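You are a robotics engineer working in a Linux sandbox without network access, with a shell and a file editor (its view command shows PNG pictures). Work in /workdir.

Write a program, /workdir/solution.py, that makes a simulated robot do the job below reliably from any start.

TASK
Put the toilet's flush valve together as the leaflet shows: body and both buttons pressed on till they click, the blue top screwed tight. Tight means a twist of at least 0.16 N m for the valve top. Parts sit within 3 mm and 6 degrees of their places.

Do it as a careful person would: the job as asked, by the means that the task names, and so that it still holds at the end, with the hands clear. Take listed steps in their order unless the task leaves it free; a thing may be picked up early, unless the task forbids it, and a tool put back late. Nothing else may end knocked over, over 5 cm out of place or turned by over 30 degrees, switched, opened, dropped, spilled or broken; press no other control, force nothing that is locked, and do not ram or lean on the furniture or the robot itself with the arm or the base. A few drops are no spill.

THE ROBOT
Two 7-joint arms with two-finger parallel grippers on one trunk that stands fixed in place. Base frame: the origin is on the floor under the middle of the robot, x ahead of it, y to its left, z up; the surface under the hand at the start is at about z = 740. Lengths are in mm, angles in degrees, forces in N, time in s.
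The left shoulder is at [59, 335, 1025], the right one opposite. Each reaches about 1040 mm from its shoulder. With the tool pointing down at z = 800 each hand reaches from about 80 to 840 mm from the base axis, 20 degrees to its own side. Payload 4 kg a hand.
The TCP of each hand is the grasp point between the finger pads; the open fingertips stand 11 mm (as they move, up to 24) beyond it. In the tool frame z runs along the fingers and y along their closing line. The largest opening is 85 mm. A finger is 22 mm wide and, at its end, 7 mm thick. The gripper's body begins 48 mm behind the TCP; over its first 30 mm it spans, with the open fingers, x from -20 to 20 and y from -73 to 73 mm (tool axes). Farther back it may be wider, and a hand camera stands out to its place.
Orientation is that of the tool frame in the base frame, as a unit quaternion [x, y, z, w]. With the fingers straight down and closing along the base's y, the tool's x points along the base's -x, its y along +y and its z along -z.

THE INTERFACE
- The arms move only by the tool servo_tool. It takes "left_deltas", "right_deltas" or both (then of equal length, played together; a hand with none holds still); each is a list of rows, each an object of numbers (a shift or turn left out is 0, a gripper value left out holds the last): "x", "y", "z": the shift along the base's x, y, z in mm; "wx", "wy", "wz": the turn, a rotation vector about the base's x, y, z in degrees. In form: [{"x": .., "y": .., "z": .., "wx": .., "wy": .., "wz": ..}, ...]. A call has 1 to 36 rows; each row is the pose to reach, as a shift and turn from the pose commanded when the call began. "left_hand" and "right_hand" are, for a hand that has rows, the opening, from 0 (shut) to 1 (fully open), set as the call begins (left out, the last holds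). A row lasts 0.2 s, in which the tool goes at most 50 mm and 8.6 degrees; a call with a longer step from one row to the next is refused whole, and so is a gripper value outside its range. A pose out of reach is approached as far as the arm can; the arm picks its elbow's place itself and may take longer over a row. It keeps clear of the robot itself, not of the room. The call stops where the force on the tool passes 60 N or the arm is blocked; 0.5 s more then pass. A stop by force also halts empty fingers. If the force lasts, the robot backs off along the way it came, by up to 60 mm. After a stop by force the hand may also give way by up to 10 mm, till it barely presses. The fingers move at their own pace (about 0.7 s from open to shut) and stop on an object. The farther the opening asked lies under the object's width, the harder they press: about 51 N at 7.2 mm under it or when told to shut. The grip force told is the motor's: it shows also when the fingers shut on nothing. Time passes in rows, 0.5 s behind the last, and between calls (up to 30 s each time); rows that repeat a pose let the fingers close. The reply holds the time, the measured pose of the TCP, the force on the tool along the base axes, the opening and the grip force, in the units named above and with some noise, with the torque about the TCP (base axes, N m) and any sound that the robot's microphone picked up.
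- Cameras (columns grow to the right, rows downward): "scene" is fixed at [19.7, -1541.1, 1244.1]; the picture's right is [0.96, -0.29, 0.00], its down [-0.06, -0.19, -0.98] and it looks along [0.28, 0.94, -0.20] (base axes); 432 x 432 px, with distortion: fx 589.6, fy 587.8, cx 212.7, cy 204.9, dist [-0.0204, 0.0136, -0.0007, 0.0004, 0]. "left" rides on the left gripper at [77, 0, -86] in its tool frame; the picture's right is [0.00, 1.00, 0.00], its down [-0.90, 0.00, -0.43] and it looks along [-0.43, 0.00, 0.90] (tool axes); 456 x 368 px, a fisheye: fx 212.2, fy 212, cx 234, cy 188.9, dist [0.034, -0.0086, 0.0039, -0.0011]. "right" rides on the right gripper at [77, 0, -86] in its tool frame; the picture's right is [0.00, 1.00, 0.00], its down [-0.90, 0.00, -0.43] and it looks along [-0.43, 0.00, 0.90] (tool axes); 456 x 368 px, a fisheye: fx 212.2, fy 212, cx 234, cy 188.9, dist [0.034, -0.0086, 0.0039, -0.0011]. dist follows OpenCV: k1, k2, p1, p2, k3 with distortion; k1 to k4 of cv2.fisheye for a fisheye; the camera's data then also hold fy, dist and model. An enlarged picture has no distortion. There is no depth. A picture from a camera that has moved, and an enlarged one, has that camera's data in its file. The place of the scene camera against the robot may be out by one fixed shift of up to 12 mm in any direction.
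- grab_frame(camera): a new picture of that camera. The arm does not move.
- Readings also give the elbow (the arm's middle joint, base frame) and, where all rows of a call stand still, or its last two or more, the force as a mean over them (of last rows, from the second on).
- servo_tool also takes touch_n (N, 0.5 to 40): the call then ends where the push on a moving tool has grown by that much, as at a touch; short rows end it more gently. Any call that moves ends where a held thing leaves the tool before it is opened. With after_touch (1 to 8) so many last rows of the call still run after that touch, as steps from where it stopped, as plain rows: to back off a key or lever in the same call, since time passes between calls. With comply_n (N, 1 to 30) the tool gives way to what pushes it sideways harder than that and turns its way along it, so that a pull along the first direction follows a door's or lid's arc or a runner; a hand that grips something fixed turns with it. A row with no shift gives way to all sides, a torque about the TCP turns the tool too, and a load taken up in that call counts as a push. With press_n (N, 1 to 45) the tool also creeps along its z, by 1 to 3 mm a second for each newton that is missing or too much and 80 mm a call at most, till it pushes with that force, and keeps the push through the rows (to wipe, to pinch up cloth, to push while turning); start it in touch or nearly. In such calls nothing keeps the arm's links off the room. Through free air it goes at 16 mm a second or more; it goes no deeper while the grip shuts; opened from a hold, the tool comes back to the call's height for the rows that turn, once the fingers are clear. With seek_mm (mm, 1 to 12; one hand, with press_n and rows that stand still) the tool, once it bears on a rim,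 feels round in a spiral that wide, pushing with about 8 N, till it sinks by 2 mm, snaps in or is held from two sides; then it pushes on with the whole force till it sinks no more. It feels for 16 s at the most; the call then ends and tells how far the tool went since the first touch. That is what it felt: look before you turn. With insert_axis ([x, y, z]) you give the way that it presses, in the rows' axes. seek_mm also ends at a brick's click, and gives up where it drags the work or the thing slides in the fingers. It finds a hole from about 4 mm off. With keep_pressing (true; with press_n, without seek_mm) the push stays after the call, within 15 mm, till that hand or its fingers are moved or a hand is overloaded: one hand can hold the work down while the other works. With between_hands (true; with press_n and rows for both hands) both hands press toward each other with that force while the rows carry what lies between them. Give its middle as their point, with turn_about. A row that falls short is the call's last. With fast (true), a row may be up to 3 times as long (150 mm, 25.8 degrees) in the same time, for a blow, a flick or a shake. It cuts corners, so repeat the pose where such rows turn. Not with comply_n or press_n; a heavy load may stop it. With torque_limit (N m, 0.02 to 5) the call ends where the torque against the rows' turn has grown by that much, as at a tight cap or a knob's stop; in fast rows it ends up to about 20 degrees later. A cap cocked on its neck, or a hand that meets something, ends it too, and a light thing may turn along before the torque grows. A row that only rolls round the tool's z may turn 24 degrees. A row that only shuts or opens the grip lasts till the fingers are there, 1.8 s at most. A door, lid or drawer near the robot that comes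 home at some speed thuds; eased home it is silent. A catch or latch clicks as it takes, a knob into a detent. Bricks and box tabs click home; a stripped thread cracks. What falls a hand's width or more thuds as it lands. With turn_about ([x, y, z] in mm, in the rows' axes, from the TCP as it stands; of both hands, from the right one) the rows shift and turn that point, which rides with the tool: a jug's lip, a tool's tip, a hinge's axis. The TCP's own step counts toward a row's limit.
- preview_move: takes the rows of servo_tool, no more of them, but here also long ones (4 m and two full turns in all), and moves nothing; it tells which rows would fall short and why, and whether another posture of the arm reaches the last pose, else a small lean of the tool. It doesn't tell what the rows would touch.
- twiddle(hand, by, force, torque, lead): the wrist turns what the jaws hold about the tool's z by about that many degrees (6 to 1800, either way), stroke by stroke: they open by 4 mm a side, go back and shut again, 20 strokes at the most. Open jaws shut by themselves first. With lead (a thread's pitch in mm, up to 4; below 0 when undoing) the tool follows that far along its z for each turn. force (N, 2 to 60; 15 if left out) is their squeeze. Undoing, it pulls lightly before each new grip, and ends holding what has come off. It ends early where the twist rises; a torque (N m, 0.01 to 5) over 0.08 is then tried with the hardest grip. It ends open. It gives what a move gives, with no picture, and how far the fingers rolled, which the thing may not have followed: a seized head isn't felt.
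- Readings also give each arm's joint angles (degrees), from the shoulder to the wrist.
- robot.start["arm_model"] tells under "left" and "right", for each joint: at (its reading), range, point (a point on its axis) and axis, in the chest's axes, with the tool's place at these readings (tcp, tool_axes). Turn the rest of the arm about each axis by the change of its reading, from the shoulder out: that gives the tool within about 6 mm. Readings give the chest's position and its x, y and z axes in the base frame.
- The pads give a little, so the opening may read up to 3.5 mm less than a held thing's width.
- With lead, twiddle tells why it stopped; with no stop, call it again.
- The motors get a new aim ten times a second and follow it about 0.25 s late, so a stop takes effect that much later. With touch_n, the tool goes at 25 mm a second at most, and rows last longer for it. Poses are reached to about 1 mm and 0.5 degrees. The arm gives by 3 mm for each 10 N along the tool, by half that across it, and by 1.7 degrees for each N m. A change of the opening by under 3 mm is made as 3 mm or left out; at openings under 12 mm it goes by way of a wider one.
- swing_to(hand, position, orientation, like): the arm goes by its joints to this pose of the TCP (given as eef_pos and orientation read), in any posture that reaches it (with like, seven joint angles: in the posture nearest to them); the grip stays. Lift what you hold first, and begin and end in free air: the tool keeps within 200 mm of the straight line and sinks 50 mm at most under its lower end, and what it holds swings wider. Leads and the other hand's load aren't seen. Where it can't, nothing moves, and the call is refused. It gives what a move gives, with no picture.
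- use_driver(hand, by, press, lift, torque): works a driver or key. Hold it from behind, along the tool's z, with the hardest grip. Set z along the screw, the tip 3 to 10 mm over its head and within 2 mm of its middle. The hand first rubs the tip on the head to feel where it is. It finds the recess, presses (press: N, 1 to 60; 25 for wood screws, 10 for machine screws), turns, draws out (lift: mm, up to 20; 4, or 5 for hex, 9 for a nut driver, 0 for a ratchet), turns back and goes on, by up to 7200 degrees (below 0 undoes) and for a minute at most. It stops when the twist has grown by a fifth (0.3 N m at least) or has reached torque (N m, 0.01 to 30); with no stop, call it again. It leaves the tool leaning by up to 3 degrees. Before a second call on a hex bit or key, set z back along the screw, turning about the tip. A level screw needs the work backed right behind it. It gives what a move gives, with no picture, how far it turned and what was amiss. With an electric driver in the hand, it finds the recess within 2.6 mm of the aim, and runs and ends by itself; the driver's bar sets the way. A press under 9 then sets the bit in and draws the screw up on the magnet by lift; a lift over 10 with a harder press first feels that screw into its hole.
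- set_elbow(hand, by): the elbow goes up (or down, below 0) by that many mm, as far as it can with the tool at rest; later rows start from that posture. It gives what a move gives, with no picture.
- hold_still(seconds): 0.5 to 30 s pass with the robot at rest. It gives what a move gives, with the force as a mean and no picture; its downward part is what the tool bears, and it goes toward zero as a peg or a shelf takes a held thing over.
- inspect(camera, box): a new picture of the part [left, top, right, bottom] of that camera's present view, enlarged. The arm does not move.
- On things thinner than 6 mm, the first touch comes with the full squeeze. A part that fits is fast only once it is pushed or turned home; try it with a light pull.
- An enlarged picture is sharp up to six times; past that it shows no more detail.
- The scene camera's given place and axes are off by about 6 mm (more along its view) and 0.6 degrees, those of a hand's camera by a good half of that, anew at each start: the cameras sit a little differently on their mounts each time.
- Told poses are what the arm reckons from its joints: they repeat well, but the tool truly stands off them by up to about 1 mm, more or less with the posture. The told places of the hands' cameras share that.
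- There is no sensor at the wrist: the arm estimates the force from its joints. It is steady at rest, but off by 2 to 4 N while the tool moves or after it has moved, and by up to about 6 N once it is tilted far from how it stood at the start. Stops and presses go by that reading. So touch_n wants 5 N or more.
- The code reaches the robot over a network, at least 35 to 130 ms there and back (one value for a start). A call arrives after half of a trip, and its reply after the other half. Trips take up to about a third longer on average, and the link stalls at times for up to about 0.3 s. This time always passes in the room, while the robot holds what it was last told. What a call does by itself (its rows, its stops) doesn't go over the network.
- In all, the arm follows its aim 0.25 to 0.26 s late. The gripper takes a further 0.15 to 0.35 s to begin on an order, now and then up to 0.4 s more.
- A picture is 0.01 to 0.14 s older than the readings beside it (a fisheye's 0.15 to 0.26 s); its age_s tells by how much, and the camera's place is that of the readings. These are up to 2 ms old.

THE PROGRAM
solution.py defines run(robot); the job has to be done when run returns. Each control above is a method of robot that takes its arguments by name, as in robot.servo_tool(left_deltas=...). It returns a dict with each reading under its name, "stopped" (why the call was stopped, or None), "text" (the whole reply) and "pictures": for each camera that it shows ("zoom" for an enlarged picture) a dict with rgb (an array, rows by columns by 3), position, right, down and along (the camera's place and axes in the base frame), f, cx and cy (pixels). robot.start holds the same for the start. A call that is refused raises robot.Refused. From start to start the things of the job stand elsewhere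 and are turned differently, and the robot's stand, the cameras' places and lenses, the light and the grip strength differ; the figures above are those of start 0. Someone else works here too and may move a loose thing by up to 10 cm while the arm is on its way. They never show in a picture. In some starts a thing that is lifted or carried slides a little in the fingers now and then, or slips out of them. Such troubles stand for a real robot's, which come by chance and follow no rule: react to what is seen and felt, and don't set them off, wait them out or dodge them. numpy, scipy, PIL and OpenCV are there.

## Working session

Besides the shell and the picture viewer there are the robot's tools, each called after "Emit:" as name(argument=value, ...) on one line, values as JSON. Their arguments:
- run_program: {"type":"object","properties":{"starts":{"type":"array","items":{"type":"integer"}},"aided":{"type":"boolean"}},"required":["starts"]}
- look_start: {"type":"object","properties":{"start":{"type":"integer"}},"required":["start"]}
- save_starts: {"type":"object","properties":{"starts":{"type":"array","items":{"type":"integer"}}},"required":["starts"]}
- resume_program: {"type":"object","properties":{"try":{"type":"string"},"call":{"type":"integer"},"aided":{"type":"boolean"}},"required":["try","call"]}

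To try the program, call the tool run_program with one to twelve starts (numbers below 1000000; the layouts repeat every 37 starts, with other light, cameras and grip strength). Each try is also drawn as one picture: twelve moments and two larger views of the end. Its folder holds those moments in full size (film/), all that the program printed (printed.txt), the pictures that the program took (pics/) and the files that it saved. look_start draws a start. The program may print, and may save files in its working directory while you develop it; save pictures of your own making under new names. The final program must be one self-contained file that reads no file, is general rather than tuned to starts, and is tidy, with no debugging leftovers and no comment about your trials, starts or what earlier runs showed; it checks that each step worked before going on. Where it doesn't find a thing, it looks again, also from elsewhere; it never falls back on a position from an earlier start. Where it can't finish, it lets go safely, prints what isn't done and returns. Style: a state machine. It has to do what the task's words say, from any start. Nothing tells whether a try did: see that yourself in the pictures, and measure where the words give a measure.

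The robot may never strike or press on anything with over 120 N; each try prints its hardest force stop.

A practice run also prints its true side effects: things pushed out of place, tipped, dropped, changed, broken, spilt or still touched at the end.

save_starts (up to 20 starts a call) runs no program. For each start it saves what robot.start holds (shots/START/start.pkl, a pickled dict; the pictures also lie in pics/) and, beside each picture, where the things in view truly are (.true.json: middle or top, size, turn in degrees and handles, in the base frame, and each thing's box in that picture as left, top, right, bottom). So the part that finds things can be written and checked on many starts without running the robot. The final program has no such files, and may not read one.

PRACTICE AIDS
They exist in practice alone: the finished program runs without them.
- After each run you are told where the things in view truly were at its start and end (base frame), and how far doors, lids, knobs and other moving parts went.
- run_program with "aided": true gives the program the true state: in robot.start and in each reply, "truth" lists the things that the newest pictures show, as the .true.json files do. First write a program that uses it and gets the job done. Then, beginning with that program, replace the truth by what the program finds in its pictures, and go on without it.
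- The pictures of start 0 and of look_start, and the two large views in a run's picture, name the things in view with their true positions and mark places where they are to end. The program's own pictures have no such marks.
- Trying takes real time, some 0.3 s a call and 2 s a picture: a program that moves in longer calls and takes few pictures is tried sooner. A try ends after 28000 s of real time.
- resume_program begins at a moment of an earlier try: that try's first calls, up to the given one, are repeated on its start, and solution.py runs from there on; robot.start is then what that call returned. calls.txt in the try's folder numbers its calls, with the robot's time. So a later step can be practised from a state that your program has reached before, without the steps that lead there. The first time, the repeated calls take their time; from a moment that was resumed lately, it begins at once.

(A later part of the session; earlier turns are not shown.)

```bash
cd /workdir && cat src/h_job.py
```

```text
# --------------------------------------------------------------------------------------------------------- job

@dataclass(frozen=True)
class Part:
    """How a part is gripped and where it belongs.

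    The fingers read width on it and are sent deeper by squeeze. Set down with a tilt of slack, it rights itself.
    Its seat is a height on the axis of its base; it rests proud of the seat until it is pressed or screwed on.
    """
    shape: Shape
    width: float
    squeeze: float
    heights: tuple
    depths: tuple
    slack: float
    base: Shape = None
    seat: float = 0.0
    proud: float = 0.0

    def grips(self, solid):
        leans = [lean for lean in (0, 20, 45, 60, 75, 90, 120, 135, 150) if abs(lean - solid.tilt) < 58]
        return [Grip(self.width, min(self.width + spare, FULL_OPENING), height, depth, sign * lean,
                     0.5 * (lean / 45) ** 2 + 0.7 * (lean > 0) + 0.3 * (sign * lean > 0) + 0.4 * (spare < 15)
                     + 0.6 * self.heights.index(height) + 0.5 * self.depths.index(depth))
                for lean, spare, height, depth in product(leans, (18, 10), self.heights, self.depths)
                for sign in ((1, -1) if lean else (1,))]


PARTS = [Part(OUTLET, 50.4, 8, (26,), (8,), 10),
         Part(WASHER, 43.5, 5, (5,), (4.5, 3.5), 60, OUTLET, 30),
         Part(TUBE, 19.6, 8, (66, 45), (14, 9, 5), 10, OUTLET, 36),
         Part(FLOAT, 43.9, 4, (26, 17), (12, 7), 24, TUBE, 4),
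         Part(BODY, 57.0, 8, (82, 62), (14, 9), 10, OUTLET, 16, 1.5),
         Part(TOP, 58.0, 8, (12,), (8, 5), 45, BODY, 96.5, 9.2),
         Part(SMALL_BUTTON, 17.8, 8, (11, 8.5, 14, 4, 17), (7, 4), 24, SMALL_STEM, 0, 1.5),
         Part(LARGE_BUTTON, 25.9, 8, (11, 8.5, 14, 4, 17), (7, 4), 30, LARGE_STEM, 0, 1.5)]
SEARCH_ORDER = (FLOAT, WASHER, TOP, OUTLET, BODY, TUBE, LARGE_BUTTON, SMALL_BUTTON)
CENTRED = {OUTLET, WASHER, TUBE, FLOAT, BODY, TOP}
STEMS = (LARGE_STEM, SMALL_STEM)
RESERVED = "the seat of a lost part"
HOLD_GRIPS = [Grip(57.0, 80, 54, 11.5, 86), Grip(57.0, 80, 51, 11.5, 86, 0.3)]
NECK_GRIP = Grip(49.6, 64, BODY.height, 9)
BUTTON_TOUCH = Grip(0, 0, SMALL_BUTTON.height, -5)
TWIST_GRIP = Grip(58.0, 73, 12, 8)
THREAD_LEAD, TIGHT_TORQUE = 3.0, 0.35
MAX_SETBACKS = 12


class State(Enum):
    SURVEY = "surveying the table"
    CHOOSE = "choosing a grip"
    SEARCH = "searching"
    PICK = "picking up"
    INSERT = "inserting"
    SET_DOWN = "setting down"
    CHECK = "checking"
    PRESS = "pressing"
    HOLD = "holding the valve"
    TIGHTEN = "tightening"
    RECOVER = "recovering"
    FINISH = "finishing"


@dataclass(frozen=True, eq=False)
class Plan:
    """An arm's path to the standoff from a thing, and the grip and pose with which it goes on from there."""
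    arm: Arm
    path: list
    shape: Shape
    grip: Grip
    pose: Pose


class Job:
    """The state machine. Each state is the method of that name: it returns the next state or raises a Setback."""

    def __init__(self, robot):
        self.robot, self.arms = robot, [Arm(robot, "left"), Arm(robot, "right")]
        self.arm, self.holder = self.arms[0], None
        self.scene, self.plan = None, None
        self.todo, self.valve = list(PARTS), set()
        self.setbacks, self.troubled = Counter(), None
        self.tried, self.false_spots, self.last_seen = [], [], {}
        self.clicks_before, self.carries, self.tight = 0, 0, False

    def run(self):
        state = State.SURVEY
        while state is not State.FINISH and self.setbacks[self.part] < MAX_SETBACKS:
            try:
                state = getattr(self, state.name.lower())()
            except (Setback, self.robot.Refused) as trouble:
                print(f"{self.part.shape.name}, {state.value}: {trouble}")
                self.setbacks[self.part] += 4 if state is State.SEARCH else 1
                self.troubled = self.troubled if state is State.RECOVER else state
                state = State.RECOVER
        self.finish()

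    @property
    def part(self):
        return self.todo[0]

    @property
    def things(self):
        return self.scene.things

    @property
    def stack(self):
        return stacked([self.things[key] for key in self.valve & CENTRED])

    @property
    def clicked(self):
        return sum(arm.snaps for arm in self.arms) > self.clicks_before

    # ---- states

    def survey(self):
        """Finds the board and the leaflet, then looks for the parts on each half of the board."""
        pictures = [arm.look() for arm in self.arms]
        clarity, board = find_plate(pictures, board_border(), Pose(np.array([550, 0, BOARD_Z]), np.eye(3)),
                                    [300, 300, 64], np.array([18, 18, 4.0]))
        if clarity < LIKELY:
            for arm in self.arms:
                arm.travel(arm.aim.line(Pose(arm.aim.point + [0, 0, 25], turn(UP, 20 * arm.side) @ arm.aim.frame)))
            raise Setback("the board is not in view")
        _, leaflet = find_plate(pictures, drawing_borders(), Pose(board.world([220, -130, -8]), board.frame),
                                [90, 160, 21], np.array([8, 8, 3.0]))
        self.scene = scene = Scene([arm.chain.shoulder for arm in self.arms], board, leaflet)
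        pictures = []
        for arm in self.arms:
            centre = board.world([0, 165 * arm.side, 0])
            self.view(centre, 340, [arm])
            pictures.append(arm.look())
            arm.gain = white_balance(pictures[-1], scene.board)
            _, scene.board = find_plate(pictures, board_border(), scene.board, [12, 12, 3], np.array([4, 4, 1.0]))
            self.scan(centre, SEARCH_ORDER, LIKELY)
        _, scene.leaflet = find_plate(pictures, drawing_borders(), leaflet, [24, 24, 6], np.array([6, 6, 2.0]))
        return State.CHOOSE

    def choose(self):
        """Plans how to take the next part: straight to its seat if possible, or else to a better spot first."""
        if len(self.valve) == 1 and not self.scene.handy(self.things[OUTLET].foot):
            self.todo, self.valve = list(PARTS), set()
        shape = self.part.shape
        solid = self.things.get(shape)
        if solid is None or solid.score < SURE:
            return State.SEARCH
        if self.part.base in STEMS and self.part.base not in self.things:
            return State.CHECK
        if shape is OUTLET and solid.tilt < 5 and self.scene.handy(solid.foot):
            return self.advance()
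        for goals in (self.seat_goals(), self.spare_goals(solid.middle)):
            self.plan = goals and self.plan_reach(shape, self.part.grips(solid), self.stances(),
                                                  lambda stance: self.can_deliver(stance, goals))
            if self.plan:
                return State.PICK
        self.doubt(shape)
        raise Setback("no arm can take it")

    def search(self):
        """Looks for the part from place after place, beginning where it was last, until it is found for sure."""
        shape, board = self.part.shape, self.scene.board
        last = self.last_seen.get(shape, board.point) * LEVEL + BOARD_Z * UP
        places = board.world(lattice([110, 320, 0], [110, 160, 1]))
        places = sorted(places, key=lambda place: length(place - last) + 400 * (self.scene.off_board(place) > 0))
        if self.confirm(shape):
            return State.CHOOSE
        for centre in [last, *places]:
            if self.view(centre, 300):
                self.scan(centre, [shape], FAINT)
            if self.confirm(shape):
                return State.CHOOSE
        raise Setback("it is nowhere to be seen")

    def pick(self):
        part = self.part
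        arm = self.reach(self.plan)
        solid = self.forget(part.shape)
        arm.grip(part.width - part.squeeze)
        if not arm.pinching or arm.opening > part.width + 3:
            self.false_spots.append((part.shape, solid.middle))
            self.release(arm, solid)
            raise Setback("the fingers did not close on it")
        held = arm.pose.take(solid)
        arm.held, self.carries = held.moved(held.middle * [0, -1, 0]), 0
        self.things.pop(RESERVED, None)
        lifted = self.scene.lift(self.stance(arm))
        arm.step(lifted.pose if lifted else arm.aim.shifted(24 * UP))
        if not arm.pinching:
            raise Setback("it slipped out of the fingers")
        return State.INSERT

    def insert(self):
        """Carries the part to the valve, looks where its seat is and lowers it there."""
        arm, part = self.arm, self.part
        self.carries += 1
        way = self.carries <= 4 and self.scene.delivery(self.stance(arm), self.seat_goals())
        if not way:
            return State.SET_DOWN
        self.go(arm, way[0])
        if self.locate() > 15:
            raise Setback("the valve has moved")
        self.lower(self.seat_goals()[0])
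        self.valve.add(part.shape)
        self.troubled = None
        return State.CHECK

    def set_down(self):
        """Sets the part on a free spot, from where it can be gripped anew."""
        arm, shape = self.arm, self.part.shape
        load = arm.pose.place(arm.held)
        way = self.scene.delivery(self.stance(arm), self.spare_goals(load.middle))
        if not way:
            self.put_down_here(arm)
            raise Setback("there is no way to a free spot")
        self.go(arm, way[0])
        self.lower(way[1])
        self.setbacks[self.part] += 1
        self.observe(shape, 20)
        return State.CHOOSE

    def check(self):
        """Looks whether the part is on its seat; after a setback, from a fresh viewpoint."""
        part, shape = self.part, self.part.shape
        if self.troubled:
            self.view(self.stack.at(self.stack.shape.height), 200)
        self.things.pop(RESERVED, None)
        self.locate(doubted=None if self.clicked else shape)
        if shape in self.things and shape not in self.valve:
            return State.CHOOSE
        if shape in self.valve and self.clicked:
            return self.advance()
        expected = Solid(shape, self.seat_goals()[0].spot, UP)
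        seen = find_upright(self.arm.zoom(expected.middle, shape.size + 20), expected, 5,
                            self.scene.neighbours(shape, expected.middle), rise=4 + part.proud / 2)
        offset = seen.foot - expected.foot
        seated = seen.score > LIKELY and length(offset * LEVEL) < 4.5 and offset[2] < 7 and seen.tilt < 7
        if not seated and not self.troubled:
            raise Setback("it does not seem to be on its seat")
        if shape is TOP and self.tight and (not seated or offset[2] < 2.5 - part.proud):
            return self.advance()
        if not seated:
            return self.miss(expected)
        self.things[shape] = expected.moved(offset * LEVEL + min(offset[2] + 2, 0) * UP * (shape is TOP))
        self.valve.add(shape)
        return State.HOLD if shape is TOP else State.PRESS if part.proud else self.advance()

    def press(self):
        """Pushes the part home: the body by its neck, a button with the shut fingertips."""
        shape = self.part.shape
        arm = self.reach(self.plan_reach(shape, [NECK_GRIP if shape is BODY else BUTTON_TOUCH], self.stances()))
        if shape is BODY:
            arm.grip(NECK_GRIP.width - 8)
        if arm.pinching or arm.feel(arm.aim.backed(-13)):
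            arm.push()
        self.release(arm, self.things[shape])
        if not self.clicked:
            raise Setback("it did not click")
        self.troubled = None
        return State.CHECK

    def hold(self):
        """One hand takes the valve's body from the side, so that the other can turn the top."""
        arm = self.reach(self.plan_reach(BODY, HOLD_GRIPS, self.stances(), self.plan_twist))
        self.holder = arm
        arm.grip(HOLD_GRIPS[0].width - 8)
        if not arm.pinching:
            raise Setback("the fingers did not close on the body")
        return State.TIGHTEN

    def tighten(self):
        """Screws the top down until the twist rises; if that has come before its seat, the top is undone first."""
        arm = self.reach(self.plan_twist(self.holder.stance))
        if self.tight:
            self.setbacks[self.part] += 3
            arm.screw(-360, -THREAD_LEAD, 2 * TIGHT_TORQUE)
        arm.grip(TWIST_GRIP.width - 3)
        arm.feel(arm.aim.backed(-4), 5)
        self.tight = any(arm.screw(1500, THREAD_LEAD, TIGHT_TORQUE) for _ in range(3))
        self.release(arm, self.things[TOP])
        if not self.tight:
            raise Setback("the twist did not rise")
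        holder, self.holder = self.holder, None
        self.release(holder, self.things[BODY])
        self.park(holder)
        self.troubled = None
        return State.CHECK

    def recover(self):
        """Takes stock of the hands after a setback, frees them and tells where to go on."""
        for arm in self.arms:
            arm.pause()
            if arm.held is not None and not arm.pinching:
                self.last_seen[arm.held.shape], arm.held = arm.pose.point, None
            elif arm.held is None and (arm.pinching or arm is self.holder):
                self.release(arm)
        self.holder = None
        if self.arm.held is not None:
            return State.INSERT
        if self.troubled is State.SURVEY:
            return State.SURVEY
        at_valve = self.troubled in (State.INSERT, State.CHECK, State.PRESS, State.HOLD, State.TIGHTEN)
        return State.CHECK if at_valve and self.part.base else State.CHOOSE

    def finish(self):
        """Lets go of everything, takes the hands away and tells what is not done."""
        for arm in sorted(self.arms, key=lambda arm: arm.pose.point[2], reverse=True) if self.scene else ():
            try:
                if arm.held is not None:
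                    self.put_down_here(arm)
                elif arm.pinching:
                    self.release(arm)
                self.park(arm)
            except (Setback, self.robot.Refused) as trouble:
                print(f"{State.FINISH.value}: {trouble}")
        left = ", ".join(part.shape.name for part in self.todo)
        print(f"Not done: {left}." if left else "The valve is assembled.")

    def miss(self, expected):
        """Notes that the part is not on its seat. Unless it is seen perched on the valve, room is kept for it there."""
        shape = expected.shape
        self.valve.discard(shape)
        self.forget(shape)
        rise = (self.valve_height() - expected.foot[2]) / 2 * UP
        seen = find_loose(self.arm, self.scene, shape, expected.middle + rise, 24)
        self.things.update({shape: seen} if seen.score > SURE else {RESERVED: replace(expected, score=1.0)})
        return State.CHOOSE

    def advance(self):
        """Notes the part as being on its seat and goes on to the next."""
        part = self.todo.pop(0)
        height = self.things[part.base].foot[2] + part.seat if part.base else BOARD_Z
        self.things[part.shape] = Solid(part.shape, self.things[part.shape].foot * LEVEL + height * UP, UP)
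        self.valve.add(part.shape)
        self.tried, self.troubled, self.clicks_before = [], None, sum(arm.snaps for arm in self.arms)
        return State.CHOOSE if self.todo else State.FINISH

    # ---- looking

    def view(self, target, distance, arms=None):
        """Brings the camera of the handier arm over a target, and tells whether that could be done."""
        for arm in arms or sorted(self.arms, key=lambda arm: length(target - arm.chain.shoulder)
                                  - 80 * (arm is self.arm)):
            if path := self.scene.vantage(self.stance(arm), target, distance):
                self.go(arm, path)
                arm.calibrate()
                return True
        return False

    def promise(self, shape, spots):
        """How far to trust a sight of a shape at spots: for less wherever one has come to nothing."""
        refuted = sum(length((spots - spot) * LEVEL) < shape.size for key, spot in self.false_spots if key is shape)
        return self.scene.plausible(spots) * 0.8 ** refuted

    def scan(self, centre, shapes, least):
        """Looks more closely at the likeliest spots in view for each shape, and keeps the best matches."""
        scene, overview = self.scene, self.arm.zoom(centre, 0.63 * length(self.arm.pose.world(CAMERA_AT) - centre))
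        ground = scene.board.world(lattice([260, 440, 0], [4, 4, 1]))
        for shape in shapes:
            spots = ground + min(shape.height / 2, 20) * UP
            known = [solid for key, solid in self.things.items() if key in self.valve or solid.score > SURE]
            scores = likelihood(overview, shape, spots, known)
            scores *= (scores > (0.5 if shape.size > 20 else 0.1)) * self.promise(shape, spots) ** 2
            for spot in spots[peaks(scores, spots, 4, 1.2 * shape.size)]:
                best = self.things[shape].score if shape in self.things else least
                if best > SURE:
                    break
                solid = find_loose(self.arm, scene, shape, spot, 0.8 * shape.size + 6)
                merit = solid.score * self.promise(shape, solid.middle)
                if merit > best:
                    self.things[shape] = replace(solid, score=merit)
                else:
                    self.false_spots.append((shape, spot))

    def confirm(self, shape):
        """Whether a loose part is found for sure; a doubtful match has to stand a look from close by."""
        if shape in self.things and self.things[shape].score < SURE:
            if self.view(self.things[shape].middle, 150 + shape.size):
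                self.observe(shape, 14, LIKELY, SURE)
            else:
                self.doubt(shape)
        return shape in self.things

    def observe(self, shape, reach, same=FAINT, other=LIKELY):
        """Looks again at a loose part and tells how far it is from where it was thought to be.

        It takes one score to find it in the same place, and another to find it elsewhere.
        """
        known = self.things[shape]
        seen = find_loose(self.arm, self.scene, shape, known.middle, reach, [known])
        if seen.score < (same if length(seen.middle - known.middle) < 7 else other):
            self.doubt(shape)
            return np.inf
        self.things[shape] = replace(seen, score=1.0)
        return length(seen.middle - known.middle) + angle(seen.axis, known.axis)

    def locate(self, doubted=None):
        """Finds the valve, without counting on a doubted part, and tells how far it has moved."""
        arm, sure = self.arm, self.valve & CENTRED - {doubted}
        known = seen = stacked([self.things[key] for key in sure])
        others = [self.things[key] for key in self.valve - sure - set(STEMS)]
        others += [arm.pose.place(arm.held)] if arm.held is not None else []
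        for reach in (6, 120, 12):
            guess = known.moved((seen.foot - known.foot) * LEVEL * (reach == 12))
            seen = find_upright(arm.zoom(guess.middle, known.shape.size + reach), guess, reach, others)
            shift = (seen.at(known.shape.height) - known.at(known.shape.height)) * LEVEL
            if reach < 120 and seen.score > (FAINT if length(shift) < 3 else LIKELY):
                break
        else:
            raise Setback("the valve is not in sight")
        self.things.update({key: self.things[key].moved(shift) for key in self.valve})
        if self.part.base in STEMS and self.part.shape not in self.valve:
            stems = find_stems(arm.zoom(self.things[TOP].at(TOP.height), 40), self.things[TOP], others)
            if stems[0].score > LIKELY:
                self.things.update(zip(STEMS, stems))
                self.valve.update(STEMS)
            elif self.part.base not in self.valve:
                raise Setback("the stems are not in sight")
        return length(shift)

    def forget(self, shape):
        """Takes a thing out of the scene, keeping its place as the one to search first."""
        solid = self.things.pop(shape, None)
        if solid is not None:
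            self.last_seen[shape] = solid.middle
        return solid

    def doubt(self, shape):
        """Forgets a match that has come to nothing."""
        self.false_spots.append((shape, self.forget(shape).middle))

    # ---- planning

    def partner(self, arm):
        return self.arms[arm is self.arms[0]]

    def stance(self, arm):
        """An arm's stance beside the other one, which will be parked unless it holds the valve."""
        other = self.partner(arm)
        return replace(arm.stance, other=other.stance if other is self.holder else other.parked)

    def stances(self):
        return [self.stance(arm) for arm in self.arms]

    def valve_height(self):
        return max(self.things[key].at(key.height)[2] for key in self.valve)

    def seat_goals(self):
        part = self.part
        if part.base is None:
            return []
        spot = self.things[part.base].foot + (part.seat + part.proud) * UP
        return [Goal(spot, self.valve_height() + TRAVEL_ROOM + 2 - spot[2],
                     self.things[TOP] if part.base in STEMS else self.stack)]

    def spare_goals(self, near):
        part = self.part
        slacks = {0: 0.0, part.slack / 2: 0.3, part.slack: 0.6, 90: 3.0}
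        return [Goal(spot, 25, None, slack, cost + slacks[slack]) for slack in slacks
                for cost, spot in self.scene.free_spots(part.shape, near, 20 if part.shape is OUTLET else 250)]

    def can_deliver(self, stance, goals):
        """Whether the part, gripped in this stance, can be lifted and brought to one of the goals."""
        gone = {key: self.things.pop(key) for key in (self.part.shape, RESERVED) if key in self.things}
        lifted = self.scene.lift(replace(stance, held=stance.pose.take(gone[self.part.shape])))
        way = lifted and self.scene.delivery(lifted, goals, 0.2)
        self.things.update(gone)
        return way

    def plan_reach(self, shape, grips, stances, allows=bool):
        """The easiest way to a grip on a thing whose stance allows what is to follow; grips that failed come last."""
        options = []
        for stance in stances:
            grasps = [(cost + 2 * sum(pose.gap(tried) < 70 for tried in self.tried), stance, grip, pose)
                      for cost, grip, pose in self.scene.grasps(stance, shape, grips)]
            options += cheapest([(grasp[0], (grasp[0], grasp[1:])) for grasp in grasps], 14)
        for stance, grip, pose in cheapest(options, len(options)):
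            way = self.scene.route(replace(stance, opening=grip.opening), standoff(pose, self.things[shape]))
            there = way and self.scene.follow(way[1], way[1].pose.line(pose), GRAZE)
            if there and allows(replace(there, opening=grip.width)):
                return Plan(stance.arm, way[0], shape, grip, pose)
        return None

    def plan_twist(self, holding):
        return self.plan_reach(TOP, [TWIST_GRIP], [replace(self.partner(holding.arm).parked, other=holding)])

    # ---- moving

    def park(self, arm):
        """Takes an arm aside, or well up on the way there, and swings it into its usual posture if need be."""
        parked, stance = arm.parked, replace(arm.stance, other=self.partner(arm).stance)
        if arm.aim.gap(parked.pose) > 10:
            high = arm.aim.shifted(max(1010 - arm.aim.point[2], 0) * UP)
            ways = (self.scene.route(stance, pose) for pose in [*high.line(parked.pose)[::-1], high])
            way = next(filter(None, ways), None)
            if way is None:
                raise Setback(f"the {arm.name} arm has no way aside")
            arm.travel(way[0])
        if arm.aim.gap(parked.pose) > 10 or abs(arm.joints - parked.joints).max() > 30:
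            arm.swing(parked)

    def go(self, arm, path):
        if self.partner(arm) is not self.holder:
            self.park(self.partner(arm))
        self.arm = arm
        arm.travel(path)

    def reach(self, plan):
        """Follows a plan to its standoff, looks at the thing again and brings the open fingers round it."""
        if plan is None:
            raise Setback("no arm can get there")
        arm, shape, grip = plan.arm, plan.shape, plan.grip
        arm.grip(grip.opening)
        self.tried.append(plan.pose)
        self.go(arm, plan.path)
        moved = self.locate() if shape in self.valve else self.observe(shape, 12)
        if shape not in self.things:
            raise Setback("it is not where it was")
        pose = grip.pose(self.things[shape], plan.pose.frame[:, 1])
        if moved > 15 or self.scene.grip_room(arm.stance, shape, grip, [pose])[0] < GRAZE - 1:
            raise Setback("it lies otherwise than it seemed")
        arm.step(standoff(pose, self.things[shape]).backed(-15))
        if arm.feel(pose) and arm.feel(pose) and length(arm.pose.point - pose.point) > 2:
            arm.step(standoff(pose, self.things[shape]))
            raise Setback("the fingers met something")
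        return arm

    def lower(self, goal):
        """Looks how the load sits in the fingers, lowers it onto a goal, lets go and backs off."""
        arm, side = self.arm, self.arm.aim.frame[:, 1]
        arm.step(goal.over(goal.pose(arm.held, side)))
        arm.held = find_load(arm)
        pose = goal.pose(arm.held, side)
        if not arm.pinching or self.scene.release_room(arm.stance, [pose])[0] < 2 * GRAZE:
            raise Setback("it has shifted in the fingers")
        arm.step(goal.over(pose))
        arm.feel(pose.shifted(-6 * UP))
        if goal.target and arm.pinching and arm.pose.point[2] > pose.point[2] + 3.5:
            arm.seek()
            arm.feel(Pose(arm.aim.point * LEVEL + (pose.point[2] - 6) * UP, pose.frame))
        if not arm.pinching or arm.pose.point[2] > pose.point[2] + 3.5:
            arm.step(arm.aim.shifted((goal.over(pose).point - arm.aim.point) * UP))
            raise Setback("it did not come to rest at its place")
        pose = pose.shifted((arm.pose.point - pose.point) * LEVEL)
        load = self.things[arm.held.shape] = pose.place(arm.held)
        self.release(arm, load, goal.target or load)

    def release(self, arm, *solids):
        """Opens the fingers and backs off from the solids."""
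        arm.held = None
        arm.grip(max(arm.opening, self.part.width if solids else 0) + RELEASE)
        arm.step(standoff(arm.aim, *solids) if solids else arm.aim.backed(70))

    def put_down_here(self, arm):
        """Lowers the load straight down until it rests on something, and lets go."""
        load = arm.pose.place(arm.held)
        arm.feel(arm.aim.shifted((TABLE_Z - 3 - load.skin[:, 2].min()) * UP))
        load = arm.pose.place(arm.held)
        self.last_seen[load.shape] = load.middle
        self.release(arm, load)


def run(robot):
    Job(robot).run()
```

```bash
cd /workdir && cat src/e_arm.py src/f_scene.py
```

```text
# --------------------------------------------------------------------------------------------------------- arm

WRIST = 309.5
STRETCH = (290.0, 718.0)
JOINT_MARGINS = np.array([[6, 6, 6, 14, 6, 6, 6], [6, 6, 6, 4, 6, 6, 6]]).T
PARK_JOINTS = np.array([-18.0, 17.0, 0.0, 82.0, 0.0, 81.0, 108.0])
CROSS = np.cross(np.eye(3)[:, None], np.eye(3)).transpose(0, 2, 1)


class Chain:
    """An arm's joints, and how the robot's controller moves them."""

    def __init__(self, model, chest):
        self.zero = np.array(model["at"])
        self.low, self.high = (np.array(model["range"]) + JOINT_MARGINS * [1, -1]).T
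        self.points, self.axes = chest.world(model["point"]), unit(model["axis"]) @ chest.frame.T
        self.tool = Pose(chest.world(model["tcp"]), chest.frame @ np.array(model["tool_axes"]).T)
        self.shoulder = self.points[1]
        self.skews = np.tensordot(self.axes, CROSS, 1)

    def place(self, joints):
        """The tool's pose, and a point and the axis of each joint."""
        turns = np.radians(joints - self.zero)[:, None, None]
        steps = np.eye(3) + np.sin(turns) * self.skews + (1 - np.cos(turns)) * self.skews @ self.skews
        frame, shift, points, axes = np.eye(3), np.zeros(3), [], []
        for point, axis, step in zip(self.points, self.axes, steps):
            points.append(frame @ point + shift)
            axes.append(frame @ axis)
            frame = frame @ step
            shift = points[-1] - frame @ point
        return Pose(frame @ self.tool.point + shift, frame @ self.tool.frame), np.array(points), np.array(axes)

    def follow(self, joints, path):
        """The joint angles at each pose of a path, or None if they come near a limit or have to race."""
        low, high, course = np.minimum(self.low, joints - 1), np.maximum(self.high, joints + 1), [joints]
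        for pose in path:
            for _ in range(3):
                tool, points, axes = self.place(joints)
                error = [*(pose.point - tool.point) / 300, *np.radians(turn_between(tool.frame, pose.frame))]
                rates = np.hstack([np.cross(axes, tool.point - points) / 300, axes])
                joints = joints + np.degrees(rates @ np.linalg.solve(rates.T @ rates + 1e-3 * np.eye(6), error))
            if (joints < low).any() or (joints > high).any() or abs(joints - course[-1]).max() > 32:
                return None
            course.append(joints)
        return course

    def links(self, joints):
        """Points along the arm from the shoulder to the hand."""
        tool, points, _ = self.place(joints)
        corners = [points[1], points[3], points[5], tool.backed(220).point]
        return np.concatenate([np.linspace(a, b, count + 1)[1:]
                               for a, b, count in zip(corners, corners[1:], (7, 6, 2))])

    def within_reach(self, pose):
        """The pose, drawn level toward the shoulder as far as is needed to reach it."""
        wrist = pose.backed(WRIST).point - self.shoulder
        reach = np.sqrt(max((STRETCH[1] - 12) ** 2 - wrist[2] ** 2, 0))
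        return pose.shifted(-max(length(wrist * LEVEL) - reach, 0) * unit(wrist * LEVEL))

    def strain(self, pose):
        """How awkward a pose is for the arm, from zero up; infinite where it is out of reach."""
        wrist = pose.backed(WRIST).point - self.shoulder
        if not STRETCH[0] < length(wrist) < STRETCH[1]:
            return np.inf
        outward = unit(unit(wrist * LEVEL) + 1.5 * (1 + pose.along[2]) * UP)
        return (ramp(length(wrist), 660, STRETCH[1]) + ramp(length(wrist), 380, STRETCH[0])
                + 1.5 * ramp(angle(pose.frame[:, 0], outward), 90, 170))


@dataclass(frozen=True, eq=False)
class Stance:
    """An arm's present or planned state, beside that of the other arm. What it holds is given in the tool's axes."""
    arm: "Arm"
    pose: Pose
    joints: np.ndarray
    opening: float
    held: Solid = None
    other: "Stance" = None

    def balls(self):
        """The hand and its load in the tool's axes: x, y, z and radius, with the room that each is to keep."""
        balls = hand_balls(round(self.opening))
        balls = np.column_stack([balls[:, :3], balls[:, 3] + balls[:, 4]])
        return balls if self.held is None else np.vstack([balls, np.pad(self.held.skin, [(0, 0), (0, 1)])])

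    def sees(self, points):
        """Which points, in the tool's axes, the camera sees past the hand and its load."""
        balls, rays = hand_balls(round(self.opening)), unit(points - CAMERA_AT)
        balls = balls[length(balls[:, :3] - CAMERA_AT) > 1.5 * balls[:, 3]]
        offsets = balls[:, :3] - CAMERA_AT
        covered = (rays @ offsets.T > np.sqrt(length(offsets) ** 2 - (balls[:, 3] + 4) ** 2)).any(-1)
        return (rays @ CAMERA_ALONG > 0.77) & ~covered & ~self.held.hides(points, CAMERA_AT)


class Arm:
    """Moves one arm, works its fingers and takes its pictures."""

    def __init__(self, robot, name):
        self.robot, self.name, self.side = robot, name, 1 if name == "left" else -1
        start = robot.start
        self.chain = Chain(start["arm_model"][name],
                           Pose(np.array(start["chest position"]), np.array(start["chest axes"]).T))
        self.held, self.snaps, self.asked = None, 0, FULL_OPENING
        self.read(start)
        self.aim = self.pose
        self.parked = Stance(self, self.chain.place(PARK_JOINTS)[0], PARK_JOINTS, FULL_OPENING)
        self.lens = start["pictures"][name]
        self.mount = Pose(self.pose.local(self.lens["position"]), self.pose.frame.T @ pose_of(self.lens).frame)
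        self.mount_error, self.mount_score, self.gain = np.zeros(3), 0.0, 1.0

    def read(self, reply):
        point, orientation, force, joints, self.opening = (
            reply[f"{self.name}_{key}"] for key in ("eef_pos", "orientation", "wrist_force", "joint angles", "opening"))
        self.pose = Pose(np.array(point), Rotation.from_quat(orientation).as_matrix())
        self.force, self.joints = np.array(force), np.array(joints)
        self.snaps += any("snap" in line for line in reply["text"].splitlines() if line.startswith("heard"))
        return reply

    @property
    def stance(self):
        return Stance(self, self.aim, self.joints, self.opening, self.held)

    @property
    def pinching(self):
        """Whether something keeps the fingers from the opening asked."""
        return self.opening > self.asked + 1.4

    def rows(self, path):
        return {f"{self.name}_deltas": [
            dict(zip(("x", "y", "z", "wx", "wy", "wz"),
                     map(float, [*pose.point - self.aim.point, *turn_between(self.aim.frame, pose.frame)])))
            for pose in path]}

    def servo(self, path, **options):
        """Plays one call's poses and tells why they were stopped, if they were."""
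        stopped = self.read(self.robot.servo_tool(**self.rows(path), **options))["stopped"]
        self.aim = self.pose if stopped else path[-1]
        if stopped and "left the tool" in stopped and self.held is None:
            return self.servo(path[np.argmin([self.pose.gap(pose) for pose in path]):], **options)
        return stopped

    def travel(self, path):
        """Follows a path through free air."""
        path = path + path[-1:]
        for start in range(0, len(path), 20):
            stretch = path[start:start + 20]
            if "fall short" in self.robot.preview_move(**self.rows(stretch))["text"]:
                raise Setback(f"the {self.name} arm cannot follow its path")
            if self.servo(stretch) or self.pose.gap(self.aim) > 12:
                self.aim = self.pose
                raise Setback(f"the {self.name} arm was stopped on its way")
        self.settle(0.3)

    def settle(self, share):
        """Brings the reckoned aim toward the measured pose, to which it is close whenever nothing is touched."""
        turned = rotation_of(share * turn_between(self.aim.frame, self.pose.frame))
        self.aim = Pose(self.aim.point + share * (self.pose.point - self.aim.point), turned @ self.aim.frame)

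    def step(self, pose):
        """A short straight move into free air, which may begin in touch with something."""
        if self.servo(self.aim.line(pose) + [pose]):
            raise Setback(f"the {self.name} hand was stopped")
        self.settle(1.0 if self.pose.gap(pose) > 3 else 0.0)

    def feel(self, pose, force=6.5):
        """Goes slowly and straight toward a pose, and tells whether it was stopped by a touch."""
        start, way = self.aim.point, unit(pose.point - self.aim.point)
        points = np.linspace(start, pose.point, int(length(pose.point - start) / 3) + 2)[1:]
        for first in range(0, len(points), 36):
            if self.servo([Pose(point, pose.frame) for point in points[first:first + 36]], touch_n=force):
                self.aim = Pose(start + (self.pose.point - start) @ way * way, pose.frame)
                return True
        return False

    def seek(self):
        """Feels round for the way down from a rim on which the load bears."""
        self.servo([self.aim] * 2, press_n=8, seek_mm=2.5, insert_axis=[0, 0, -1])
        self.aim = self.pose

    def push(self):
        """Presses along the tool, harder and harder and against its drift, until there is a click; then eases off."""
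        start, snaps = Pose(self.pose.point, self.aim.frame), self.snaps
        for _ in range(20):
            x, y, sunk = start.local(self.pose.point)
            pose = self.aim.shifted(start.frame @ [-0.7 * x, -0.7 * y, 3])
            if self.snaps > snaps or length(self.force) > 50 or sunk > 8 or self.servo([pose] * 3):
                break
        self.servo([Pose(point, start.frame) for point in np.linspace(self.aim.point, self.pose.point, 6)])

    def grip(self, opening):
        self.asked = float(np.clip(opening, 0, FULL_OPENING))
        self.servo([self.aim], **{f"{self.name}_hand": self.asked / FULL_OPENING})

    def pause(self):
        self.read(self.robot.hold_still(seconds=0.5))

    def screw(self, degrees, lead, torque):
        """Turns what lies between the fingers, and tells whether the twist rose to the torque."""
        reply = self.read(self.robot.twiddle(hand=self.name, by=degrees, lead=lead, torque=torque, force=20))
        self.aim, self.asked = self.pose, self.opening
        return "rose to the torque" in reply["text"]

    def swing(self, stance):
        self.read(self.robot.swing_to(hand=self.name, position=stance.pose.point.tolist(), like=stance.joints.tolist(),
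                                      orientation=Rotation.from_matrix(stance.pose.frame).as_quat().tolist()))
        self.aim = self.pose

    def picture(self, shot):
        balls = hand_balls(round(self.opening))
        return Picture(shot, pose_of(shot).shifted(self.pose.frame @ self.mount_error),
                       np.column_stack([self.pose.world(balls[:, :3]), balls[:, 3] + 0.5]), self.gain)

    def look(self):
        return self.picture(self.robot.grab_frame(camera=self.name)["pictures"][self.name])

    def zoom(self, point, radius):
        """An enlarged picture of what lies within a radius of a point."""
        camera = Camera(self.lens, Pose(self.pose.world(self.mount.point + self.mount_error),
                                        self.pose.frame @ self.mount.frame))
        half = np.clip(camera.focal[0] * np.arctan(radius / length(point - camera.eye)), 38, 170)
        middle = np.clip(camera.project(point), half, camera.extent - half)
        box = np.rint([*middle - half, *middle + half]).astype(int).tolist()
        return self.picture(self.robot.inspect(camera=self.name, box=box)["pictures"]["zoom"])

    def calibrate(self):
        """Measures where the camera truly sits, from where it sees the finger pads, until that is sure."""
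        if self.mount_score < 0.75:
            self.grip(50)
            score, shift = find_pads(self.zoom(self.pose.world([0, 0, 5]), 45), self.pose, self.opening)
            if score > max(self.mount_score, 0.5):
                self.mount_score, self.mount_error = score, self.mount_error - shift @ self.pose.frame


# ---------------------------------------------------------------------------------------------------- planning

TRAVEL_ROOM = 12.0
LINK_RADIUS = 62.0
RELEASE = 12.0
GRAZE = -1.2
WORKING_REACH = 660.0
PEG_AT = (-70, 120, 0)


def cramp(room):
    """The cost of a tight clearance."""
    return ramp(room, 5, 0) + 6 * ramp(room, 0.8, GRAZE)


def cheapest(options, count):
    """The choices with the lowest finite costs, from pairs of cost and choice."""
    return [choice for cost, choice in sorted(options, key=lambda option: option[0])[:count] if cost < np.inf]


@dataclass(frozen=True)
class Grip:
    """A way to hold a solid.

    The fingers come with an opening, cross its axis at a height, pass it by depth and shut to its width.
    The tool leans away from the axis, with the camera toward the solid's top if lean is above zero.
    """
    width: float
    opening: float
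    height: float
    depth: float
    lean: float = 0.0
    cost: float = 0.0

    def pose(self, solid, side):
        """The tool's pose with the fingers closing as nearly as possible along side."""
        x, side, axis = axes_of(solid.axis, side).T
        along = -np.cos(np.radians(self.lean)) * axis - np.sin(np.radians(self.lean)) * x
        return Pose(solid.at(self.height) + (self.depth - tip_reach(self.width)) * along, axes_of(along, side))


@dataclass(frozen=True, eq=False)
class Goal:
    """A spot for a load, which is lowered from entry above it, onto a target or tilted by up to slack."""
    spot: np.ndarray
    entry: float
    target: Solid = None
    slack: float = 0.0
    cost: float = 0.0

    def pose(self, held, side):
        """The tool's pose that sets the load there, with the fingers closing along side."""
        upward = turn(np.cross(held.axis, -UP), min(self.slack, angle(held.axis, -UP))) @ held.axis
        frame = axes_of(UP, side) @ axes_of(upward, heading(90)).T
        turned = held.moved(np.zeros(3), frame)
        return Pose(turned.set_on(self.spot).foot - turned.foot, frame)

    def over(self, pose):
        return pose.shifted(self.entry * UP)

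    def lookouts(self, stance, pose):
        """Fresh poses at the height of entry from which the camera sees the target whole and aslant, the best first."""
        def cost(lookout):
            slant = angle(lookout.world(CAMERA_AT) - self.target.middle, UP)
            return (lookout.gap(over) / 500 + 0.5 * ramp(slant, 22, 10) + (lookout.gap(stance.pose) < 20)
                    - stance.sees(lookout.local(self.target.skin)).mean())

        over = self.over(pose)
        if self.target is None:
            return [over]
        dips = [dip for dip in (0, 30, 60) if dip < angle(over.along, -UP) + 1]
        poses = [Pose(over.point + shift, turn(np.cross(over.along, -UP), dip) @ over.frame)
                 for dip, shift in product(dips, lattice([160, 160, 0], [32, 32, 1]))]
        return sorted(poses, key=cost)[:4]


def standoff(pose, *solids):
    """The pose backed off so far that the camera sees the whole of each solid past the fingertips."""
    return pose.backed(max(30, *(52 - pose.local(solid.skin)[:, 2].min() for solid in solids)))


class Scene:
    """What stands on the table, and the ways that the arms can take among it."""

    def __init__(self, shoulders, board, leaflet):
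        self.shoulders, self.board, self.leaflet = shoulders, board, leaflet
        self.things = {PEG: Solid(PEG, board.world(PEG_AT), UP)}

    def off_board(self, points):
        """How far points lie beyond the board's edges; below zero on it."""
        return outside(*np.moveaxis(abs(self.board.local(points)[..., :2]) - BOARD_HALF, -1, 0))

    def off_leaflet(self, points):
        x, y, z = np.moveaxis(self.leaflet.local(points), -1, 0)
        return outside(np.maximum(z * LEAFLET_SLOPE[0] - x * LEAFLET_SLOPE[2] - 4, np.maximum(z - 272, x - 205)),
                       abs(y) - 218)

    def plausible(self, points):
        """How well a loose part may lie at points: less so far off the board, and not at all in the leaflet."""
        return ramp(self.off_leaflet(points), -5, 0) * (1 - 0.5 * ramp(self.off_board(points), 45, 110))

    def neighbours(self, shape, point):
        return [solid for key, solid in self.things.items() if key is not shape and length(solid.middle - point) < 160]

    def ground(self, shape, spot):
        """The heights between which a shape rests at a spot, and whether something may prop it up there."""
        if shape is WASHER and length((spot - self.things[PEG].foot) * LEVEL) < 25:
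            return BOARD_Z + 8, BOARD_Z + 8, False
        off, size, bottom = self.off_board(spot), shape.size + 8, spot[2] - shape.height / 2
        if spot[2] > BOARD_Z + size:
            return max(bottom - 50, BOARD_Z + 12), bottom + 50, True
        propped = abs(off) < size or self.off_leaflet(spot) < size
        return BOARD_Z if off < -size else TABLE_Z, BOARD_Z if off < size else TABLE_Z, propped

    def handy(self, spots):
        """Whether the valve can be built at spots: well on the board, and within one arm's reach up to its top."""
        reach = np.min([length((spots - shoulder) * LEVEL) for shoulder in self.shoulders], axis=0)
        return (reach < WORKING_REACH) & (self.off_board(spots) < -35)

    def free_spots(self, shape, near, pull):
        """Clear and handy spots for a shape, as cost and spot. Each pull of distance from near costs one more."""
        spots = self.board.world(lattice([110, 240, 0], [10, 10, 1]))
        others = [solid.distance(spots + 8 * UP) for key, solid in self.things.items() if key is not shape]
        gaps = np.min([self.off_leaflet(spots), *others], axis=0) - shape.size
        far = np.max([length((spots - shoulder) * LEVEL) for shoulder in self.shoulders], axis=0)
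        costs = (length((spots - near) * LEVEL) / pull + 2 * ramp(gaps, 90, 20) + 3 * ramp(far, 630, 760)
                 + 1.5 * ramp(self.off_board(spots), -80, -30))
        merits = (gaps > 20) * self.handy(spots) / (1 + costs)
        return [(costs[best], spots[best]) for best in peaks(merits, spots, 6, 55)]

    def distance(self, points, without=()):
        """From points to the nearest thing. Whatever lies beyond the table, ahead or left, is taken to be tall."""
        x, y, _ = np.moveaxis(self.board.local(points), -1, 0)
        z = points[..., 2]
        trunk = outside(length(points[..., :2]) - 110, z - 1100)
        beyond = outside(np.minimum(400 - x, 500 - y), z - 950)
        board = outside(self.off_board(points) - 2, z - BOARD_Z)
        low, high = points.reshape(-1, 3).min(0), points.reshape(-1, 3).max(0)
        near = [solid.distance(points) for key, solid in self.things.items() if key not in without
                and length(solid.middle - np.clip(solid.middle, low, high)) < solid.shape.size + 90]
        return np.min([z - TABLE_Z, board, trunk, beyond, self.off_leaflet(points), *near], axis=0)

    def room(self, stance, poses, without=()):
        """The clearance of the hand and its load at each of the poses."""
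        balls = stance.balls()
        points = np.array([pose.world(balls[:, :3]) for pose in poses])
        return (self.distance(points, without) - balls[:, 3]).min(-1)

    @staticmethod
    def room_between_arms(stance, path, links):
        other = stance.other
        hand, other_hand = stance.balls(), other.balls()
        mine = [(np.concatenate([pose.world(hand[:, :3]) for pose in path]), np.tile(hand[:, 3], len(path))),
                (links, LINK_RADIUS)]
        theirs = [(other.pose.world(other_hand[:, :3]), other_hand[:, 3]),
                  (other.arm.chain.links(other.joints), LINK_RADIUS - 10)]
        return min(((cdist(a, b) - b_radii).min(1) - a_radii).min() for a, a_radii in mine for b, b_radii in theirs)

    def follow(self, stance, path, room=None):
        """The stance after a path, or None if the arm can't take it. With room, the hand has to keep so much."""
        if room is not None:
            balls = stance.balls()
            points = np.array([pose.world(balls[:, :3]) for pose in [stance.pose, *path]])
            gaps = self.distance(np.linspace(points[1:], points[:-1], 3, endpoint=False)) - balls[:, 3]
            if gaps.min() < min(room, self.room(stance, [stance.pose])[0] - 0.5):
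                return None
        course = stance.arm.chain.follow(stance.joints, path)
        if course is None:
            return None
        links = np.concatenate([stance.arm.chain.links(joints) for joints in course[:0:-2]])
        if self.distance(links).min() < LINK_RADIUS or self.room_between_arms(stance, path[::-2], links) < 2:
            return None
        return replace(stance, pose=path[-1], joints=course[-1])

    def route(self, stance, goal):
        """The lowest free path to a pose, up, over and down as needed, and the stance after it; or None."""
        start, chain = stance.pose, stance.arm.chain
        room = min(TRAVEL_ROOM, self.room(stance, [goal])[0] - 0.5)
        if room < TRAVEL_ROOM / 2:
            return None
        low, high = sorted([start.point[2], goal.point[2]])
        if stance.held is None and length((goal.point - start.point) * LEVEL) > 60:
            low = max(low, 875)
        heights = np.unique([low, low + 60, *np.maximum(high + np.array([0, 30, 65, 110, 170]), low)])
        for long_way, height in product((False, True), heights):
            first, last = (chain.within_reach(end.shifted((height - end.point[2]) * UP))
                           if height > end.point[2] + 1 else end for end in (start, goal))
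            path = first.line(last, long_way)
            path = (start.line(first) + [first]) * (first is not start) + path
            path += ([last] + last.line(goal)) * (last is not goal)
            if end := self.follow(stance, path, room):
                return path, end
        return None

    def vantage(self, stance, target, distance):
        """A path to a pose from which the camera looks down at a target, or None."""
        chain, options = stance.arm.chain, []
        for yaw in range(0, 360, 15):
            frame = turn(UP, yaw) @ DOWN
            eye = target + distance * unit(UP + 0.2 * frame[:, 0])
            pose = chain.within_reach(Pose(eye - frame @ CAMERA_AT, frame))
            x, y, z = pose.local(target) - CAMERA_AT
            cost = 6 * abs(x / z + 0.2) + 2 * abs(y / z) + chain.strain(pose) + stance.pose.gap(pose) / 400
            options.append((cost, pose))
        return next((way[0] for pose in cheapest(options, 10) if (way := self.route(stance, pose))), None)

    def grip_room(self, stance, shape, grip, poses):
        """The clearance of the open hand at each pose, and of the shut hand from all but the thing it takes."""
        return np.minimum(self.room(replace(stance, opening=grip.opening), poses),
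                          self.room(replace(stance, opening=grip.width), poses, [shape]))

    def grasps(self, stance, shape, grips):
        """The best grip on a thing for each orientation of the tool, as cost, grip and pose."""
        solid, chain, best = self.things[shape], stance.arm.chain, {}
        sides = solid.pose.world([heading(90 + spin) for spin in range(0, 360, 15)]) - solid.foot
        for grip in grips:
            options = [(spin, grip.pose(solid, side)) for spin, side in enumerate(sides) if abs(side[2]) < 0.6]
            options = [(spin, pose) for spin, pose in options if pose.along[2] < 0]
            rooms = self.grip_room(stance, shape, grip, [pose for _, pose in options]) if options else []
            for (spin, pose), room in zip(options, rooms):
                cost = grip.cost + (angle(pose.along, -UP) / 45) ** 2 + 2 * abs(pose.frame[2, 1]) + cramp(room)
                if room > GRAZE and cost < best.get((grip.lean, spin), [np.inf])[0]:
                    best[grip.lean, spin] = cost, grip, pose
        return [(cost + chain.strain(standoff(pose, solid)) + chain.strain(pose) + stance.pose.gap(pose) / 600,
                 grip, pose) for cost, grip, pose in best.values()]

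    def lift(self, stance):
        """The stance straight above, in which a load that has just been gripped is free; or None."""
        for rise in (24, 40, 60, 100, 130):
            pose = stance.pose.shifted(rise * UP)
            if self.room(stance, [pose])[0] > TRAVEL_ROOM + 2:
                return self.follow(stance, stance.pose.line(pose))
        return None

    def release_room(self, stance, poses):
        """The clearance of the hand at each pose, both shut on its load and opened to let it go."""
        return np.min([self.room(replace(stance, opening=stance.opening + more, held=None), poses)
                       for more in (0, RELEASE)], axis=0)

    def delivery(self, stance, goals, least_room=GRAZE):
        """A path to a lookout for the easiest of the goals, and that goal; or None."""
        chain = stance.arm.chain
        choices = [(goal, goal.pose(stance.held, heading(yaw))) for goal, yaw in product(goals, range(0, 360, 15))]
        rooms = self.release_room(stance, [pose for _, pose in choices]) if choices else []
        options = [(goal.cost + chain.strain(goal.over(pose)) + chain.strain(pose) + stance.pose.gap(pose) / 400
                    + cramp(room), (goal, pose)) for (goal, pose), room in zip(choices, rooms) if room > least_room]
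        for goal, pose in cheapest(options, 6):
            for lookout in goal.lookouts(stance, pose):
                way = chain.strain(lookout) < np.inf and self.route(stance, lookout)
                above = way and self.follow(way[1], lookout.line(goal.over(pose)), TRAVEL_ROOM / 2)
                away = standoff(pose, pose.place(stance.held))
                if above and self.follow(above, above.pose.line(pose) + pose.line(away)):
                    return way[0], goal
        return None
```

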